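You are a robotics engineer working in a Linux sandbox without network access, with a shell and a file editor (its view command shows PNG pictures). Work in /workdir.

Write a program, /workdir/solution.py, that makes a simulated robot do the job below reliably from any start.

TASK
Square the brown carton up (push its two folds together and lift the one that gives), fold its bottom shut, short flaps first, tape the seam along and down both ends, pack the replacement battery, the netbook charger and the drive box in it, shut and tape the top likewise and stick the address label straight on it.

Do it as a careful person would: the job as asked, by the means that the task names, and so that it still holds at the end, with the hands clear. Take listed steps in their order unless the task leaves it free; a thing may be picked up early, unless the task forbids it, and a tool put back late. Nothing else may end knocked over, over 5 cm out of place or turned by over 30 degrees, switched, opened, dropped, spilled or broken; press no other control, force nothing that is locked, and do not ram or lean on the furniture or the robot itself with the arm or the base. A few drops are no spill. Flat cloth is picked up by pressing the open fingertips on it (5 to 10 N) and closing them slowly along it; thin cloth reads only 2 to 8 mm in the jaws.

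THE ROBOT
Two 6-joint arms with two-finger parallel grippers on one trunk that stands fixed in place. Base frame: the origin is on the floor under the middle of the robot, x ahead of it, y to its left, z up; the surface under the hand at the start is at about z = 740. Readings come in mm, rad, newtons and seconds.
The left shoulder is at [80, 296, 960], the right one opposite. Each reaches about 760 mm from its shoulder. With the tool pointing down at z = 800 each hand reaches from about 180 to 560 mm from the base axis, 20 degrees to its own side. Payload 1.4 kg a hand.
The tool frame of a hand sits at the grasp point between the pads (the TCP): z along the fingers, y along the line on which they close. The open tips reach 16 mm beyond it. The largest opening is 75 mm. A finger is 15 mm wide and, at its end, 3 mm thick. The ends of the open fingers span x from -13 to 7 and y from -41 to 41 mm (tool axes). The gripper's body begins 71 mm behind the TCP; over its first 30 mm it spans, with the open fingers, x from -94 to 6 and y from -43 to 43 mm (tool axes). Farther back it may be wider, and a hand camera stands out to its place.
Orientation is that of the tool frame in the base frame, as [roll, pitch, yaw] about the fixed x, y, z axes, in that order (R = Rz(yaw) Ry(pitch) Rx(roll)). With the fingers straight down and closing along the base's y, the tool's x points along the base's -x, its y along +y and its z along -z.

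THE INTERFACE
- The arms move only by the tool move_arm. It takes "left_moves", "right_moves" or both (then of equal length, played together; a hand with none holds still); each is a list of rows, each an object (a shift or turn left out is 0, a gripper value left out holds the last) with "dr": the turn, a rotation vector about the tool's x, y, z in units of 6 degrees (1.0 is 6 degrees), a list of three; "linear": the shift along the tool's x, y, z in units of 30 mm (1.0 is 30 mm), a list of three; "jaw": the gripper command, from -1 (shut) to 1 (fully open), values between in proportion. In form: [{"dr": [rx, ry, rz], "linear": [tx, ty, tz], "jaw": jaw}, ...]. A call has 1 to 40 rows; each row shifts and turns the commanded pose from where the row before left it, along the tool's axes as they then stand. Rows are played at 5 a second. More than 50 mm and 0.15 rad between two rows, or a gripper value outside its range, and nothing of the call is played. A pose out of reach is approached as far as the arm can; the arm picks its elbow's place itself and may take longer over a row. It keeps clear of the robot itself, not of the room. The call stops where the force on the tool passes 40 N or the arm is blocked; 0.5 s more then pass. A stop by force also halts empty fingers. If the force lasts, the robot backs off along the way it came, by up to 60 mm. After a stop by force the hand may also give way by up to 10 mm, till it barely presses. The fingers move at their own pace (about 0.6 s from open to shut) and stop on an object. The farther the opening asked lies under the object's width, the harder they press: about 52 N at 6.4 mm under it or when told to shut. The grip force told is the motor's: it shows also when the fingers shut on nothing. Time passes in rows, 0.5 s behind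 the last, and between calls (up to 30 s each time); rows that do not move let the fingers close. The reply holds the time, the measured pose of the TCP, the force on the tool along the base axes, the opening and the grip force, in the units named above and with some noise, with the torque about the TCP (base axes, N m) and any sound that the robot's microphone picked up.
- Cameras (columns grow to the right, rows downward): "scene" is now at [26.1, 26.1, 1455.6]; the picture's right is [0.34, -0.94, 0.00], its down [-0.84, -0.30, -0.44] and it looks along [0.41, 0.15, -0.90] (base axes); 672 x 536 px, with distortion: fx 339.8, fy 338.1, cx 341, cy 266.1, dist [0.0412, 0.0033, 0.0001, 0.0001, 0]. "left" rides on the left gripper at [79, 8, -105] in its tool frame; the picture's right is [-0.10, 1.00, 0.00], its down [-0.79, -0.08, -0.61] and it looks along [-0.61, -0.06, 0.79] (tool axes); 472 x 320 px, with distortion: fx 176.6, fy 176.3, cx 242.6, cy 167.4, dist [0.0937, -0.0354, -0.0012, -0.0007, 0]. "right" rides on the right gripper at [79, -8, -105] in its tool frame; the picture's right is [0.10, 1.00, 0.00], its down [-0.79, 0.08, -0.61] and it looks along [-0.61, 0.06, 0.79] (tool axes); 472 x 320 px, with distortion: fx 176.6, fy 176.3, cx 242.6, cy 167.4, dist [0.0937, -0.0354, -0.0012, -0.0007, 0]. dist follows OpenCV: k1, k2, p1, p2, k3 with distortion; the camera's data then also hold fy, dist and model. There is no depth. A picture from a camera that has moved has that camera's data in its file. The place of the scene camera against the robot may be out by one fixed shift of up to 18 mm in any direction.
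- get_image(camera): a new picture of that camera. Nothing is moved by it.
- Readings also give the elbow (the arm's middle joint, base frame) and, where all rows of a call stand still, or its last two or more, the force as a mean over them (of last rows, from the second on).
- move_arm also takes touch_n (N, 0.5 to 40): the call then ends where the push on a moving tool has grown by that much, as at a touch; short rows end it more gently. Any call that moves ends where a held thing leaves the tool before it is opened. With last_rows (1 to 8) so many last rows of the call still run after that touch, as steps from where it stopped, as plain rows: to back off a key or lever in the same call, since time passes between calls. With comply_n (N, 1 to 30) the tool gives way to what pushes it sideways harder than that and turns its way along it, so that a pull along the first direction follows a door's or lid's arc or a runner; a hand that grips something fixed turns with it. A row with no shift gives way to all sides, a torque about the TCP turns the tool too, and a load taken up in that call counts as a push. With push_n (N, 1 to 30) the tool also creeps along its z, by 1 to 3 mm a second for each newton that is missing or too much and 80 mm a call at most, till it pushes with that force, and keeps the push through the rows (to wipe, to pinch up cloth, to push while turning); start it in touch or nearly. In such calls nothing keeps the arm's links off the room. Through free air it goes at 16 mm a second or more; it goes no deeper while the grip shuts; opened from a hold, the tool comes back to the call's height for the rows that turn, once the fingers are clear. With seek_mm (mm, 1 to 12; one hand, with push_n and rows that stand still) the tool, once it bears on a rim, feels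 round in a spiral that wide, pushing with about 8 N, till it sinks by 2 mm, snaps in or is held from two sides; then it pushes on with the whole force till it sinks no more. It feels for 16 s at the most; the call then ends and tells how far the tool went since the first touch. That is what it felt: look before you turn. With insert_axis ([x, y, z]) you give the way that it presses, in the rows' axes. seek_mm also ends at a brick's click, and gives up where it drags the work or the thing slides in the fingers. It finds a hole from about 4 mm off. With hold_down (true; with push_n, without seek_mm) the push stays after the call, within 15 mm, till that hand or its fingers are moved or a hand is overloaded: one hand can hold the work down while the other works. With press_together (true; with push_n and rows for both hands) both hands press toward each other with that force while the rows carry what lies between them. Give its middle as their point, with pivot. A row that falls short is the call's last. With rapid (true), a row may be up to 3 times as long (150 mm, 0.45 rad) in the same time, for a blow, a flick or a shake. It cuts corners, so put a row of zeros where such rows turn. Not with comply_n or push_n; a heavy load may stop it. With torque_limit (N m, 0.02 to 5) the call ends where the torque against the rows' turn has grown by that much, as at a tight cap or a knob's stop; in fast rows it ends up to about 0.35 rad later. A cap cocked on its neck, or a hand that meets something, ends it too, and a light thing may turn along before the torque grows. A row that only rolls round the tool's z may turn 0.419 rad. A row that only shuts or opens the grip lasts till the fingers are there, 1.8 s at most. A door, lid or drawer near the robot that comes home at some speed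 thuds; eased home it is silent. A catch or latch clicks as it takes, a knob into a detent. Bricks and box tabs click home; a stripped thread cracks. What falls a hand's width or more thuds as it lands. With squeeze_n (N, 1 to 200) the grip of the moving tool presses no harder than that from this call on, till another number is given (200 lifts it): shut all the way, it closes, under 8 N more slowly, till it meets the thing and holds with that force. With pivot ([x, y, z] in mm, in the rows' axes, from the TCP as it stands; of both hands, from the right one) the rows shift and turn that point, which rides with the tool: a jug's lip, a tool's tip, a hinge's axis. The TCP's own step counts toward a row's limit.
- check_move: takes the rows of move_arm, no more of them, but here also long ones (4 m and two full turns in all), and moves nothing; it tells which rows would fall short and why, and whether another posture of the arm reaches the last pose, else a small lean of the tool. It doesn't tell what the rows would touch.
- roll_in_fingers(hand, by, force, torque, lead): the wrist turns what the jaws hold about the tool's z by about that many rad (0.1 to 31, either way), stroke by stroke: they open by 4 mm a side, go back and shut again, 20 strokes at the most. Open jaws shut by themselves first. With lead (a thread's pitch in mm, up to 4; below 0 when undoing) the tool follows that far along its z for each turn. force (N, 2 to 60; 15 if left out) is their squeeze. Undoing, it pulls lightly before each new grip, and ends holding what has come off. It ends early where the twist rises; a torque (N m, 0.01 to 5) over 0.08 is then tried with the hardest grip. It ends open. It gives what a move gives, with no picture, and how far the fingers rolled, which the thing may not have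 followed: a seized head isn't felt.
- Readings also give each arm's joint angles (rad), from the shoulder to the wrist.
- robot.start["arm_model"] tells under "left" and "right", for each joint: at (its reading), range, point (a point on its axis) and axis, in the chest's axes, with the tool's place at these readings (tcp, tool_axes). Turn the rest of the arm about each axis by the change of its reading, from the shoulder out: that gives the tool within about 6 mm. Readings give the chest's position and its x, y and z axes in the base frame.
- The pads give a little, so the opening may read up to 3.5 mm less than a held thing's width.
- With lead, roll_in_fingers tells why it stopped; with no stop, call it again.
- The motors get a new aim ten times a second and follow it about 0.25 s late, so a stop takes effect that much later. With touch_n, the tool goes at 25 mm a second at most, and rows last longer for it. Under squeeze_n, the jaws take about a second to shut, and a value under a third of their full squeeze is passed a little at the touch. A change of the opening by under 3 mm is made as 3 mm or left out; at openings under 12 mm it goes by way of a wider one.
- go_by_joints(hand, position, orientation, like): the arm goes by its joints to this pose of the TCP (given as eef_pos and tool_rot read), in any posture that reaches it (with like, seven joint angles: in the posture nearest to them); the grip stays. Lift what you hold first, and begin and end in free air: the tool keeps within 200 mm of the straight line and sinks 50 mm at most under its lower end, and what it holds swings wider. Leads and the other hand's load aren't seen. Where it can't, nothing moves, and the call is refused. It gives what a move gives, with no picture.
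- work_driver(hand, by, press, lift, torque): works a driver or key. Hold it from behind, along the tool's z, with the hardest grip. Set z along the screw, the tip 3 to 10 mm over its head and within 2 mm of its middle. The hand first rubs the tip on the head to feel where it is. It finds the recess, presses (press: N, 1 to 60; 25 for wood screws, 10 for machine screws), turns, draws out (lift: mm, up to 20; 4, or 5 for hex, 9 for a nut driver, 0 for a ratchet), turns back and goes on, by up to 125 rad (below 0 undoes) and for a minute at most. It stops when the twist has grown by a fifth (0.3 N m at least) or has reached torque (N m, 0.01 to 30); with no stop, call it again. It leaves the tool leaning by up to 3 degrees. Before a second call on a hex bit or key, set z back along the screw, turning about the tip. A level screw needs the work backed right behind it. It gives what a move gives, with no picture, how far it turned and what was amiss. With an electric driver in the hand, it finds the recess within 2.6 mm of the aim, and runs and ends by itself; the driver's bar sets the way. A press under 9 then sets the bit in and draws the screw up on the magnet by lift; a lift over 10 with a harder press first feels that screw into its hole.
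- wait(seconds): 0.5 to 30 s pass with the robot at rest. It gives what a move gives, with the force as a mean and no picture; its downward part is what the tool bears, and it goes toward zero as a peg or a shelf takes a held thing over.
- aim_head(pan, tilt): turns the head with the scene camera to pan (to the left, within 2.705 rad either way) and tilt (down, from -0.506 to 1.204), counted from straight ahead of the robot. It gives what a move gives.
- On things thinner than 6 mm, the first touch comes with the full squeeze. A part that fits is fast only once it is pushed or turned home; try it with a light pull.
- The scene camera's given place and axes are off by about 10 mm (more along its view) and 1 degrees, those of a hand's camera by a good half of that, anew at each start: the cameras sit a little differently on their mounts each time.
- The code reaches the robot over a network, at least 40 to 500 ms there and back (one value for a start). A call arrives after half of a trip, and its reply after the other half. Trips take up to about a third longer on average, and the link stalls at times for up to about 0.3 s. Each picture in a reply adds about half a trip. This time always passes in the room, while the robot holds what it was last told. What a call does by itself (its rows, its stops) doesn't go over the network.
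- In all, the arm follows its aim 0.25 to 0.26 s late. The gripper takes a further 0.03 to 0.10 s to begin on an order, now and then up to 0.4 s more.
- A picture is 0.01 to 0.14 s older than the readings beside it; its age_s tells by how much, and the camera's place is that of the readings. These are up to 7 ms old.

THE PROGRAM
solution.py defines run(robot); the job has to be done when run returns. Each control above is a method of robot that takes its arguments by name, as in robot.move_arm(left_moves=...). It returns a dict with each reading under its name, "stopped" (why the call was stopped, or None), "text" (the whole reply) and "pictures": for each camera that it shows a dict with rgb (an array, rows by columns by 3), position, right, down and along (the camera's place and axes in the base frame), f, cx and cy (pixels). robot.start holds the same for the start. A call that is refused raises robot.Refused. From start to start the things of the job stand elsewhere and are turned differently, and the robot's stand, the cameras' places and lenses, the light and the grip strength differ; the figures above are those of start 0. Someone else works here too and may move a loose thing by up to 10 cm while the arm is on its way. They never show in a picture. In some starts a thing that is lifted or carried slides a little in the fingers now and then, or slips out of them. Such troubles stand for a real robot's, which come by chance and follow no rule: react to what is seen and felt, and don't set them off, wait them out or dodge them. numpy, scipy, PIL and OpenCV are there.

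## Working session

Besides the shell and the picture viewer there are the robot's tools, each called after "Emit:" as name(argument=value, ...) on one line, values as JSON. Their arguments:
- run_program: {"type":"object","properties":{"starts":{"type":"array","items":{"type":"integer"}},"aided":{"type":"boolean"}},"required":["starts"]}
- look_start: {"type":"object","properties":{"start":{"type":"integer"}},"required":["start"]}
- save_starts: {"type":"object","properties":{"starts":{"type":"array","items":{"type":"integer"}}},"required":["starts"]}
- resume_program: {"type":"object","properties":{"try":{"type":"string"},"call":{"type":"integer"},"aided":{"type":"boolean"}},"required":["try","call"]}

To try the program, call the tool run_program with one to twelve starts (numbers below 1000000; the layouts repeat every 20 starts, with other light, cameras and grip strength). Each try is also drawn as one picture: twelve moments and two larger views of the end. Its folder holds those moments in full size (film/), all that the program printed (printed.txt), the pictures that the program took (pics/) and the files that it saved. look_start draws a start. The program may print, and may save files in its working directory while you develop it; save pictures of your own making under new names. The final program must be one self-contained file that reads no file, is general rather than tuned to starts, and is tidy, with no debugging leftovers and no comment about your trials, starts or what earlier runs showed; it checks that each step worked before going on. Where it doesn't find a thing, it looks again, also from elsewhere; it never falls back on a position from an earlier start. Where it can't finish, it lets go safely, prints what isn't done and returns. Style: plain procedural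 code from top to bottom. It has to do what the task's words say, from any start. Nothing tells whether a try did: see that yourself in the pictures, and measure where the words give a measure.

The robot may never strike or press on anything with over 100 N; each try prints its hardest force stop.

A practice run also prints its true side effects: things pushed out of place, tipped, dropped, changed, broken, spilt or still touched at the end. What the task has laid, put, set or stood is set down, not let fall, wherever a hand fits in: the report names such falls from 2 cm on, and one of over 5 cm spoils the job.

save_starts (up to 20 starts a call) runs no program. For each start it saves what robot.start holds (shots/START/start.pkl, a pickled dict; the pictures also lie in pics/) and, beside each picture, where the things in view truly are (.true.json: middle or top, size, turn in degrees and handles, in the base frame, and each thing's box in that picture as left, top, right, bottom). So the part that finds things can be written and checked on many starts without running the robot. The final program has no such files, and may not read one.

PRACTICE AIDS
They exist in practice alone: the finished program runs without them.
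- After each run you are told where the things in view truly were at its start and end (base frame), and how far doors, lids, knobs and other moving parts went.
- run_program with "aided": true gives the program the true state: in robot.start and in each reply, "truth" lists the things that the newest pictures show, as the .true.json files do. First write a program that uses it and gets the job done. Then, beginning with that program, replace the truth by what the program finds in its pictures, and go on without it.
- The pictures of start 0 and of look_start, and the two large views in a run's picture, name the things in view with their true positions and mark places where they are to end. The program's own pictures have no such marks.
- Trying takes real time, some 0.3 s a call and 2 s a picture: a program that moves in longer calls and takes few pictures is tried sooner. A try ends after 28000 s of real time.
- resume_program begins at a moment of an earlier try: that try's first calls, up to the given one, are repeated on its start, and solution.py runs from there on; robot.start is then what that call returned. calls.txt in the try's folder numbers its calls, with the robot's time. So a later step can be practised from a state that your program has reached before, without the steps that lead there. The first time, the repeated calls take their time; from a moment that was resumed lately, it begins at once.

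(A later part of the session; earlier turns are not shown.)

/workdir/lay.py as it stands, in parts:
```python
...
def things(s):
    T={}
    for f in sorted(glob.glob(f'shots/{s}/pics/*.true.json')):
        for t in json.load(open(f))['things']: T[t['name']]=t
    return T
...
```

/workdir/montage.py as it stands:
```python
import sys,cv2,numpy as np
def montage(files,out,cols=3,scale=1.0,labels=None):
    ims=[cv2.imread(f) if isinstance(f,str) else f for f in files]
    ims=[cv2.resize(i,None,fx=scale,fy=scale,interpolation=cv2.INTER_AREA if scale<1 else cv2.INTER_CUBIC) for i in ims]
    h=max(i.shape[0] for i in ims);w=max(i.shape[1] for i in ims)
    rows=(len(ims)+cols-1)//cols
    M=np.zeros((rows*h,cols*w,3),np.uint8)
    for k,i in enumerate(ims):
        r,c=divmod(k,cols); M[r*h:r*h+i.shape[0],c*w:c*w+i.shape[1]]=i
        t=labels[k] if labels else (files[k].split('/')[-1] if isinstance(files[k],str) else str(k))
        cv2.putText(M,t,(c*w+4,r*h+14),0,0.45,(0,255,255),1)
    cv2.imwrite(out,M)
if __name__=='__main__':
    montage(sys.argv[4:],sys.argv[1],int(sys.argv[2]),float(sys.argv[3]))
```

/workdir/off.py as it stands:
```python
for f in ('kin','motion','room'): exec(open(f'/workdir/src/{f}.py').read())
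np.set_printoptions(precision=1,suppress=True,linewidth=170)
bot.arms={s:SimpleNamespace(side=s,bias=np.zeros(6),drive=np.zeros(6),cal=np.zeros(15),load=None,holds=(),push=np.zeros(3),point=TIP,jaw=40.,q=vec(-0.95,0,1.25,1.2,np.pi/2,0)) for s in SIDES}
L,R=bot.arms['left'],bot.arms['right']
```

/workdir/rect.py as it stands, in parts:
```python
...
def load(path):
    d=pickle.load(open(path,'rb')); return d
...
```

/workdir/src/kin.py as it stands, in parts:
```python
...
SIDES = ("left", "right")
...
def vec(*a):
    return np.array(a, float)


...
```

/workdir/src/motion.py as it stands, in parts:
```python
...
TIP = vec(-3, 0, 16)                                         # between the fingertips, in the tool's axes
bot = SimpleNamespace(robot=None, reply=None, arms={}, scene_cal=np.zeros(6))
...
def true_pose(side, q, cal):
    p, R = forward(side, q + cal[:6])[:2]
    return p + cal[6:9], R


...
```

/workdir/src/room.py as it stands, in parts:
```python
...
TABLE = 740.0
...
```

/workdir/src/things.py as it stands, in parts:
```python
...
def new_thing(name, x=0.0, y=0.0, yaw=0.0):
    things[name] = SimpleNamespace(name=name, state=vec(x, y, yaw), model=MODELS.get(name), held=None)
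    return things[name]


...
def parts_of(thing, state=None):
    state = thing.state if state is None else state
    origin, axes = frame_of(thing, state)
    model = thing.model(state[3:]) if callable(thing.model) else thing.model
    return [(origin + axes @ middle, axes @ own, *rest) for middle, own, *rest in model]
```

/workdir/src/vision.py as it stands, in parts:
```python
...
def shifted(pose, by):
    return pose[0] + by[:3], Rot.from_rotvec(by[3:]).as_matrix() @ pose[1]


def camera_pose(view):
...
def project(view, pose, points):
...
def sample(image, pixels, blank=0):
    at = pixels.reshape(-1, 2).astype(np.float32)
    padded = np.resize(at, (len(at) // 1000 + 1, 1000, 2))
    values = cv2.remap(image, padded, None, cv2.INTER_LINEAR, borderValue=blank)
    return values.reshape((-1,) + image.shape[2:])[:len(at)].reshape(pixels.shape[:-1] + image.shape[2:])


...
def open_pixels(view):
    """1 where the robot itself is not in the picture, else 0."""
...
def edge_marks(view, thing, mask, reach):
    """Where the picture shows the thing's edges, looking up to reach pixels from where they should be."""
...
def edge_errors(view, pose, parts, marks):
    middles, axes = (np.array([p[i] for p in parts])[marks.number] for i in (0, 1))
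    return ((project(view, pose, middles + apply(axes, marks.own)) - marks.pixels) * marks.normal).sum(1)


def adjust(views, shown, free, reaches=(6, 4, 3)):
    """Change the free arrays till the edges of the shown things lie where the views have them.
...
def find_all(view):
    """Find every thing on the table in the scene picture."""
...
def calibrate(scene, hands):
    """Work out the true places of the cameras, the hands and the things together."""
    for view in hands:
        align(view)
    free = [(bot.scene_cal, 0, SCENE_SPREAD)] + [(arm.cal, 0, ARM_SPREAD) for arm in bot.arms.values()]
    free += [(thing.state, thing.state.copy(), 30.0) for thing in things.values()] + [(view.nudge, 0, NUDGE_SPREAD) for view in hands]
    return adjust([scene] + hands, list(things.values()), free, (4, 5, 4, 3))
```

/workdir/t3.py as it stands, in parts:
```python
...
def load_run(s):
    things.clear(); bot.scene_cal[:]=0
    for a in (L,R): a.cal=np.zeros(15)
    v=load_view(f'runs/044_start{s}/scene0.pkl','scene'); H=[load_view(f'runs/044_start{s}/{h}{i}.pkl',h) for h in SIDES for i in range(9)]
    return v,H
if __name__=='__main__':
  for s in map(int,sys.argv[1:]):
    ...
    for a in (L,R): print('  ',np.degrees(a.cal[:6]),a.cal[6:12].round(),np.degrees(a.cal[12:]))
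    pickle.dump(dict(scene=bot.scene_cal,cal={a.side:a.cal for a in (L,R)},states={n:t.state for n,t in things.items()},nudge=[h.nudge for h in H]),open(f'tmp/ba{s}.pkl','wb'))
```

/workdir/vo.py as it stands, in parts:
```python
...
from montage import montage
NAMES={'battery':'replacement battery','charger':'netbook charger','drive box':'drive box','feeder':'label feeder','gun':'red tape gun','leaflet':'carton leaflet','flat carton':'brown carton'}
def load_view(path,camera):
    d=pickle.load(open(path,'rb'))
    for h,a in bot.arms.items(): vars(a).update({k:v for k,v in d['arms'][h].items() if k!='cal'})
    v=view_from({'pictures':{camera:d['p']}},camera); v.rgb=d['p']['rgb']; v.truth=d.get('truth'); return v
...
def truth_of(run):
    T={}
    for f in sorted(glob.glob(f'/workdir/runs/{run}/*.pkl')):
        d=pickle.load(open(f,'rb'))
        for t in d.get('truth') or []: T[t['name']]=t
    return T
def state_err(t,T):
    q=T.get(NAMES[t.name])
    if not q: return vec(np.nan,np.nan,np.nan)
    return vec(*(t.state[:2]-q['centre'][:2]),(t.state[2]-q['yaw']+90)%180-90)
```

View /workdir/tmp/m.png

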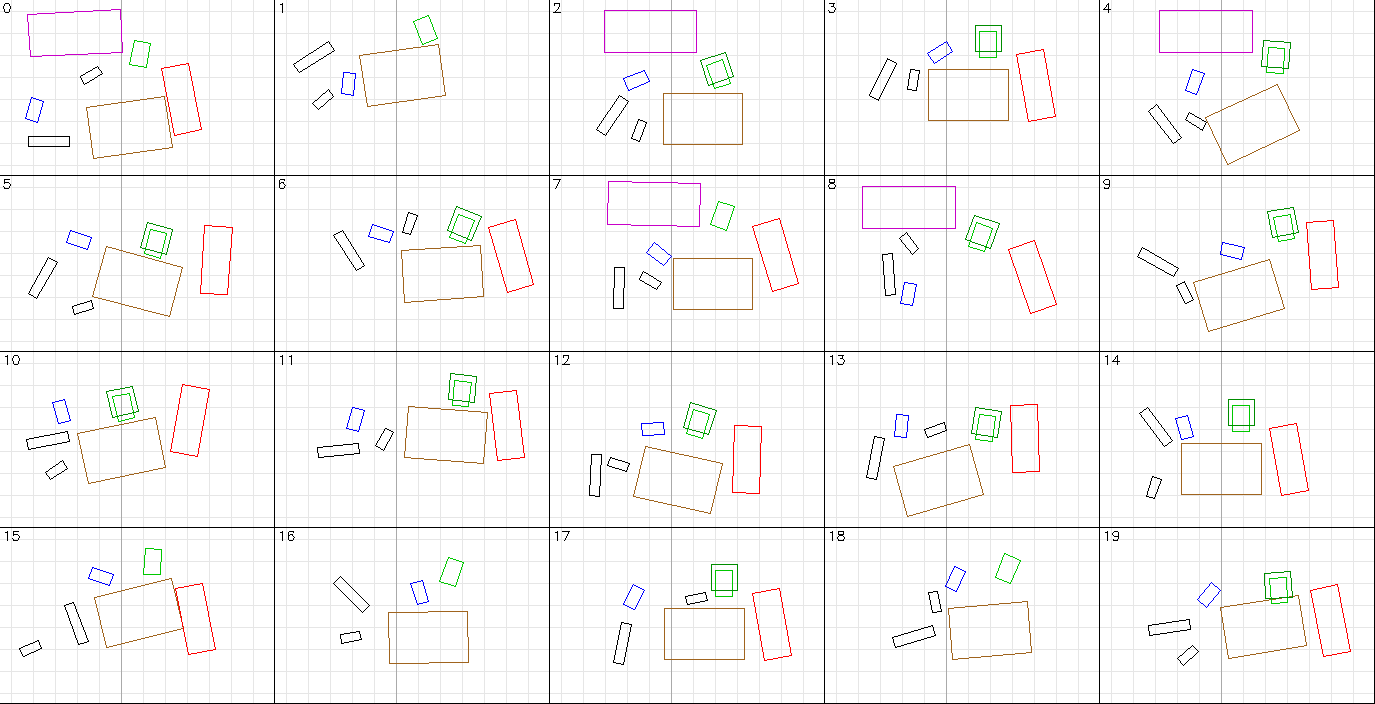

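```bash
cd /workdir; cat > t4.py <<'E'
"""refine model dims: BA with states tied to truth, then regress residuals per part face"""
exec(open('vo.py').read())
def load_run(s):
    things.clear(); bot.scene_cal[:]=0
    for a in (L,R): a.cal=np.zeros(15)
    v=load_view(f'runs/044_start{s}/scene0.pkl','scene'); H=[load_view(f'runs/044_start{s}/{h}{i}.pkl',h) for h in SIDES for i in range(9)]
    return v,H
import os
def solve(s):
    v,H=load_run(s); T=truth_of(f'044_start{s}')
    if os.path.exists(f'tmp/ba{s}.pkl'):
        d=pickle.load(open(f'tmp/ba{s}.pkl','rb')); bot.scene_cal[:]=d['scene']
        for a in (L,R): a.cal=d['cal'][a.side]
        for n,st in d['states'].items(): new_thing(n,*st)
        for h,n in zip(H,d['nudge']): h.nudge[:]=n
    else:
        find_all(v); f=calibrate(v,H); print(s,[round(t.info[0]*100) for t in things.values()],(np.array(f)*100).round().astype(int))
        pickle.dump(dict(scene=bot.scene_cal,cal={a.side:a.cal for a in (L,R)},states={n:t.state for n,t in things.items()},nudge=[h.nudge for h in H]),open(f'tmp/ba{s}.pkl','wb'))
    return v,H,T
def rows(views):
    out={}
    for view in views:
        mask=open_pixels(view); pose=camera_pose(view)
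        for t in things.values():
            m=edge_marks(view,t,mask,4); P=parts_of(t)
            if not len(m.number): continue
            e=edge_errors(view,pose,P,m); J=np.zeros((len(e),6)); own=m.own.copy()
            for k in range(3):
                m.own=own+np.eye(3)[k]*.5; d=(edge_errors(view,pose,P,m)-e)/.5
                half=np.array([p[2][k] for p in P])[m.number]; u=np.clip((own[:,k]/half+1)/2,0,1); J[:,2*k]=d*(1-u); J[:,2*k+1]=d*u
            for k in set(m.number): i=m.number==k; out.setdefault((t.name,int(k)),[]).append(np.c_[J[i],e[i],m.weight[i]])
    return out
if __name__=='__main__':
  for s in map(int,sys.argv[1:]):
    v,H,T=solve(s)
    free=[(bot.scene_cal,0,SCENE_SPREAD)]+[(a.cal,0,ARM_SPREAD) for a in (L,R)]+[(h.nudge,0,NUDGE_SPREAD) for h in H]
    for t in things.values():
        tied=t.name in('battery','charger','drive box','flat carton') and NAMES[t.name] in T
        free.append((t.state,t.state-(state_err(t,T) if tied else 0),vec(.15,.15,.3) if tied else 30.))
    f=adjust([v]+H,list(things.values()),free,(4,4,3))
    print(s,'%.2f'%np.mean(f),*['%s%s'%(t.name[:3],state_err(t,T)) for t in things.values()],L.cal[6:9].round(),R.cal[6:9].round())
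    pickle.dump(rows([v]+H),open(f'tmp/rows{s}.pkl','wb'))
E
cat > t5.py <<'E'
import glob,pickle,numpy as np
np.set_printoptions(precision=1,suppress=True,linewidth=170)
A={}
for f in glob.glob('tmp/rows*.pkl'):
    for k,v in pickle.load(open(f,'rb')).items(): A.setdefault(k,[]).extend(v)
for k,v in sorted(A.items()):
    M=np.vstack(v); J,e,w0=M[:,:6],M[:,6],M[:,7]; d=np.zeros(6)
    for sc in (3,2,1.5,1,.7,.5,.5,.5):
        w=w0/(1+((e+J@d)/sc)**2); d=-np.linalg.solve(J.T@(J*w[:,None])+np.eye(6),J.T@(e*w))
    print(k,len(e),'x-+ y-+ z-+',d,'fit %.2f -> %.2f'%(np.mean((abs(e)<1)&(w0>.2)),np.mean((abs(e+J@d)<1)&(w0>.2))),'w %.2f'%w0.mean())
E
export OMP_NUM_THREADS=1 OPENBLAS_NUM_THREADS=1; (python3 t4.py 0 1 2 4 5 6 > tmp/a.txt 2>&1 &  python3 t4.py 9 11 12 13 17 > tmp/b.txt 2>&1; wait); cat tmp/a.txt tmp/b.txt; python3 t5.py
```

```text
0 0.65 lea[ 4.3 -3.5 -0.2] fee[ 7.7 -5.6 -0.1] gun[-2.4 -3.7 -0.2] fla[ 0.3  0.  -0.6] dri[ 0.   0.2 -0.1] bat[-0.2  0.  -0.4] cha[-0.1 -0.2  0.1] [4. 1. 6.] [6. 5. 3.]
1 [93, 88, 92, 54, 80, 95, 97] [76 66 71 73 67 79 63 82 76 64 74 64 81 68 63 73 78 79 76]
1 0.72 lea[3.1 1.5 0.1] fee[ 0.6 -0.8 -0.7] gun[ 4.3 -1.3  0.6] fla[-0.1 -0.3  0.4] dri[ 0.2  0.2 -0.2] bat[-0.   0.1  0.1] cha[-0.  0.  0.] [-11.  -2.   4.] [-5.  0.  6.]
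2 [95, 78, 89, 72, 86, 96, 99] [78 73 72 82 82 64 71 88 79 83 82 80 61 62 87 71 90 53 74]
2 0.73 lea[ 1.3 -3.4  0.2] fee[-1.8 -3.  -0.6] gun[-0.5 -3.4 -0.2] fla[ 0.  -0.2  0.1] dri[ 0.2 -0.  -0.3] bat[-0.   0.2  0.1] cha[-0.2  0.1 -0.2] [ 1. -1.  3.] [ 6. -1.  4.]
4 0.75 lea[ 2.7 -2.1 -0.4] fee[-2.7 -3.4 -0.8] gun[-2.4 -2.5  0. ] fla[ 0.3  0.1 -0.3] dri[ 0.1 -0.4  0.1] bat[-0.2  0.4  0.2] cha[-0.2 -0.1 -0.2] [-14.   2.   7.] [2. 1. 1.]
5 [93, 87, 92, 60, 86, 90, 98] [74 70 66 58 58 61 69 67 80 73 78 72 73 71 69 64 76 79 72]
5 0.69 lea[ 4.1  0.  -0. ] fee[-0.2 -0.2  0.3] gun[ 0.9 -2.3  0.5] fla[ 0.  -0.2  0.2] dri[0.2 0.1 0.3] bat[0.1 0.1 0.1] cha[-0.3  0.   0.3] [-9. -2.  1.] [-1.  7. -0.]
6 [94, 91, 94, 75, 86, 90, 93] [70 68 71 81 83 82 61 55 70 75 77 78 84 74 78 53 78 85 71]
6 0.73 lea[ 4.  -2.6  0.1] fee[ 7.  -6.9 -0.6] gun[-2.6 -3.4 -0.4] fla[-0.1 -0.2 -0.1] dri[ 0.2 -0.  -0.1] bat[-0.2  0.4 -0.2] cha[ 0.  -0.1 -0.2] [7. 4. 2.] [2. 1. 0.]
9 0.72 lea[ 2.6 -2.5  0.5] fee[-0.2 -5.4 -0.1] gun[-0.9 -4.8  1.2] fla[0.3 0.2 0. ] dri[ 0.1 -0.3  0. ] bat[-0.   0.1 -0.2] cha[-0.3  0.1  0. ] [-11.  -1.   4.] [ 4. -3.  5.]
11 [95, 90, 90, 53, 85, 91, 94] [75 65 68 80 73 79 70 70 56 60 71 77 74 63 81 72 53 70 80]
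11 0.69 lea[ 3.4 -0.4  0.2] fee[-2.4 -1.7 -0.4] gun[ 1.1 -1.8 -0.5] fla[-0.  -0.3  0.5] dri[ 0.1  0.1 -0.2] bat[-0.2  0.2 -0.2] cha[ 0.   0.1 -0.1] [ 6. -5.  6.] [-2. -0.  6.]
12 [92, 87, 87, 78, 88, 92, 97] [77 74 74 68 78 71 69 72 84 79 67 76 75 79 64 84 70 51 60]
12 0.70 lea[ 3.6 -3.4 -0.2] fee[-4.2 -1.5 -0. ] gun[-3.2 -2.3  0. ] fla[ 0.3 -0.3 -0. ] dri[-0.1 -0.1 -0. ] bat[ 0.1  0.3 -0.3] cha[-0.3  0.1 -0.4] [11.  3.  2.] [-3.  0.  8.]
13 0.73 lea[ 4.  -2.6  0.4] fee[ 0.8 -3.8 -0.1] gun[ 1.8 -3.9 -0.1] fla[ 0.2  0.  -0.2] dri[0.  0.3 0. ] bat[-0.1  0.1 -0.1] cha[-0.1 -0.4  0.1] [-2. -1.  3.] [-8. -1.  5.]
17 [93, 91, 91, 57, 87, 97, 96] [78 78 71 48 62 75 73 81 85 83 79 73 86 85 82 73 72 74 55]
17 0.73 lea[ 3.6 -0.9  0.4] fee[-1.2 -2.  -0.1] gun[-1.1 -1.5 -0.2] fla[ 0.3 -0.2 -0.1] dri[ 0.1  0.2 -0. ] bat[-0.1  0.1 -0.4] cha[-0.3 -0.1 -0. ] [-12.  -3.   3.] [ 4.  3. -1.]
('battery', 0) 5033 x-+ y-+ z-+ [ 0.5  0.2  0.3 -0.2  0.9 -0.8] fit 0.84 -> 0.91 w 0.96
('charger', 0) 4849 x-+ y-+ z-+ [-0.1 -0.1  0.4  0.2  1.4 -1.5] fit 0.74 -> 0.86 w 0.97
('drive box', 0) 5504 x-+ y-+ z-+ [-0.1 -0.1 -0.2  0.3  0.8  0.2] fit 0.88 -> 0.90 w 0.98
('feeder', 0) 6500 x-+ y-+ z-+ [ 0.2 -0.2  0.   0.1  0.8 -1.1] fit 0.59 -> 0.64 w 0.74
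('feeder', 1) 3437 x-+ y-+ z-+ [-0.6  0.4  0.3  1.5 -0.5  0.2] fit 0.83 -> 0.89 w 0.95
('flat carton', 0) 4994 x-+ y-+ z-+ [ 2.4 -0.4 -0.6 -0.   0.6  0.1] fit 0.74 -> 0.75 w 0.93
('flat carton', 1) 5167 x-+ y-+ z-+ [ 0.8  0.1 -1.9  1.2  0.3 -1. ] fit 0.53 -> 0.62 w 0.93
('flat carton', 2) 1437 x-+ y-+ z-+ [-0.9  0.9 -0.3 -0.7 -1.1 -0.3] fit 0.63 -> 0.85 w 0.78
('flat carton', 3) 460 x-+ y-+ z-+ [-1.1  0.9 -0.1 -0.2 -0.4  0.1] fit 0.61 -> 0.82 w 0.79
('gun', 0) 2628 x-+ y-+ z-+ [ 0.9 -0.1 -0.4  0.2  0.1  0.9] fit 0.62 -> 0.65 w 0.92
('gun', 1) 942 x-+ y-+ z-+ [-0.1  0.5 -0.2  0.5  0.6 -1.8] fit 0.87 -> 0.95 w 0.98
('gun', 2) 1496 x-+ y-+ z-+ [ 0.2 -0.7  0.4 -1.4  1.6  0.2] fit 0.59 -> 0.76 w 0.98
('gun', 3) 1009 x-+ y-+ z-+ [-0.7 -1.6  0.  -0.7 -1.1 -1.5] fit 0.42 -> 0.54 w 0.61
('leaflet', 0) 10559 x-+ y-+ z-+ [-0.3  0.2 -0.1 -0.1 -0.5 -0.2] fit 0.74 -> 0.74 w 0.95
```

```bash
cd /workdir; export OMP_NUM_THREADS=1 OPENBLAS_NUM_THREADS=1; cat > t6.py <<'E'
exec(open('t4.py').read().split("if __name__")[0]); ims=[]
for s in (1,2,5,6,12,17):
    v,H,T=solve(s)
    for h in SIDES:
        V=[x for x in H if x.camera==h]; bright=np.percentile([x.rgb for x in V],85,axis=0).astype('u1'); x=V[0]; x.nudge[:]=0
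        a=bot.arms[h]; p,Rr=true_pose(h,x.arms[h][0],a.cal); pose=camera_pose(x); tiles=[]
        for sg in (-1,1):
            P=np.array([vec(xx,sg*yy,zz) for xx,yy,zz in ((-3,37.5,16),(-3,41,16),(3,37.5,16),(-9,37.5,16),(7,37.5,0))]); U=project(x,pose,p+P@Rr.T); o=(U[0]-vec(20,12)).round().astype(int)
            im=cv2.resize(bright[o[1]:o[1]+36,o[0]:o[0]+40,::-1],None,fx=5,fy=5,interpolation=cv2.INTER_CUBIC)
            for u,c in zip(U,((0,255,0),(255,0,0),(0,0,255),(255,0,255),(0,255,255))): cv2.circle(im,tuple((((u-o)+.5)*5).astype(int)),2,c,-1)
            tiles.append(im)
        ims.append(np.hstack(tiles))
montage(ims,'tmp/m.png',3,1)
E
python3 t6.py
```

```text
(no output)
```

View /workdir/tmp/m.png

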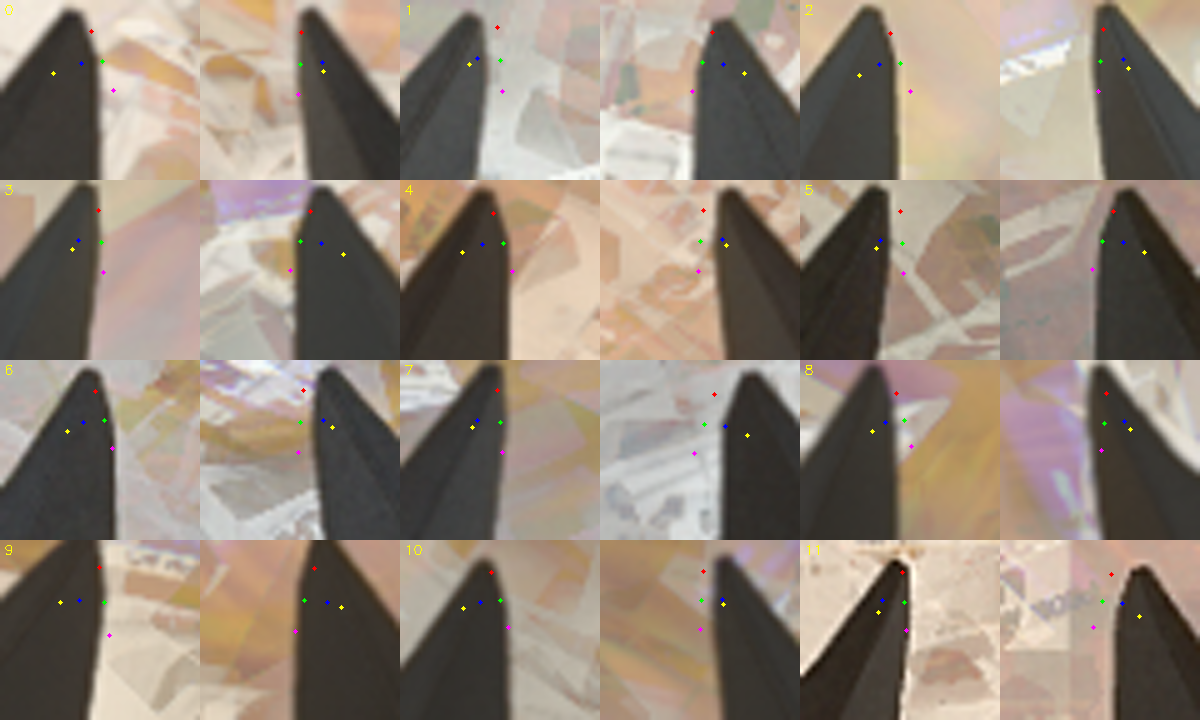

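```bash
cd /workdir; export OMP_NUM_THREADS=1 OPENBLAS_NUM_THREADS=1; cat > t6.py <<'E'
exec(open('t4.py').read().split("if __name__")[0])
APEX=vec(5.5,39.5,16)
def apex_pixels(view):
    mount=shifted((view.position,view.axes),bot.arms[view.camera].cal[9:])
    return project(view,mount,np.array([APEX,APEX*vec(1,-1,1)]))
def seen_apexes(views):
    bright=np.percentile([view.colours[...,0] for view in views],85,axis=0).astype(np.float32); found=[]
    for at in apex_pixels(views[0]):
        grid=at+np.dstack(np.meshgrid(*[np.arange(-10,10.1,0.25)]*2)); patch=sample(bright,grid)
        labels=cv2.connectedComponents((patch<(patch.min()+np.median(patch[:40]))/2).astype(np.uint8))[1]
        finger=grid[labels==labels[-1,patch[-1].argmin()]]
        found.append(finger[finger[:,1]<finger[:,1].min()+3].mean(0))
    return np.array(found)
D=[]
for s in (0,1,2,4,5,6,9,11,12,13,17):
    v,H,T=solve(s); row=[]
    for h in SIDES:
        V=[x for x in H if x.camera==h]; row.append((seen_apexes(V)-apex_pixels(V[0])).ravel())
    print(s,*row,[round(x.arms[x.camera][1],1) for x in (H[0],H[9])]); D.append(row)
print(np.mean(D,0),np.std(D,0))
E
python3 t6.py
```

```text
0 [-0.5 -2.1 -1.3 -2.1] [ 0.  -3.9 -1.6 -2.8] [75.0, 75.0]
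1 [-0.7  0.4 -0.7 -0.1] [-0.8  1.4 -3.   2.1] [74.9, 74.9]
2 [-1.7 -0.6 -1.1 -1.3] [-0.8 -0.4 -0.2 -0.9] [74.9, 74.9]
4 [ 1.6 -0.3  0.9  1.9] [-0.4 -0.1 -1.1  0.4] [75.0, 75.0]
5 [ 3.2  0.4  0.9 -0.9] [-0.3 -0.3 -2.6 -0.3] [75.0, 75.0]
6 [ 2.7  0.2  1.8 -0.3] [ 4.3 -0.1  1.4 -0.7] [74.9, 74.9]
9 [ 2.1  0.4  1.3 -0.6] [ 1.5 -3.6 -0.7 -2.8] [74.9, 74.9]
11 [1.2 1.4 1.3 2.1] [-1.6  1.2 -1.2  1.7] [75.0, 75.0]
12 [-3.6 -1.1 -1.8 -2.1] [-1.4 -3.1 -0.5 -2.8] [75.0, 75.0]
13 [ 0.3  0.4 -1.2  0.2] [-1.4 -0.1 -1.5 -0.1] [75.1, 75.1]
17 [2.1 1.6 1.4 1.6] [3.2 2.4 1.3 1.9] [75.0, 75.0]
[[ 0.6  0.1  0.2 -0.2]
 [ 0.2 -0.6 -0.9 -0.4]] [[2.  1.  1.3 1.4]
 [1.9 2.  1.3 1.8]]
```

```bash
cd /workdir; export OMP_NUM_THREADS=1 OPENBLAS_NUM_THREADS=1
cat > t7.py <<'E'
exec(open('t4.py').read().split("if __name__")[0]); ims=[]
for s in (0,13,11,6):
    v,H,T=solve(s); pose=camera_pose(v)
    G=np.dstack(np.meshgrid(np.arange(560,-800,-2.5),np.arange(900,80,-2.5),TABLE))[...,[1,0,2]]
    im=sample(v.rgb,project(v,pose,G))[:,:,::-1].copy()
    for x in range(100,900,100): im[int((900-x)/2.5),::4]=255
    for y in range(-700,560,100): im[::4,int((560-y)/2.5)]=255 if y else 0
    ims.append(im)
montage(ims,'tmp/m.png',2,1)
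E
python3 t7.py
```

```text
(no output)
```

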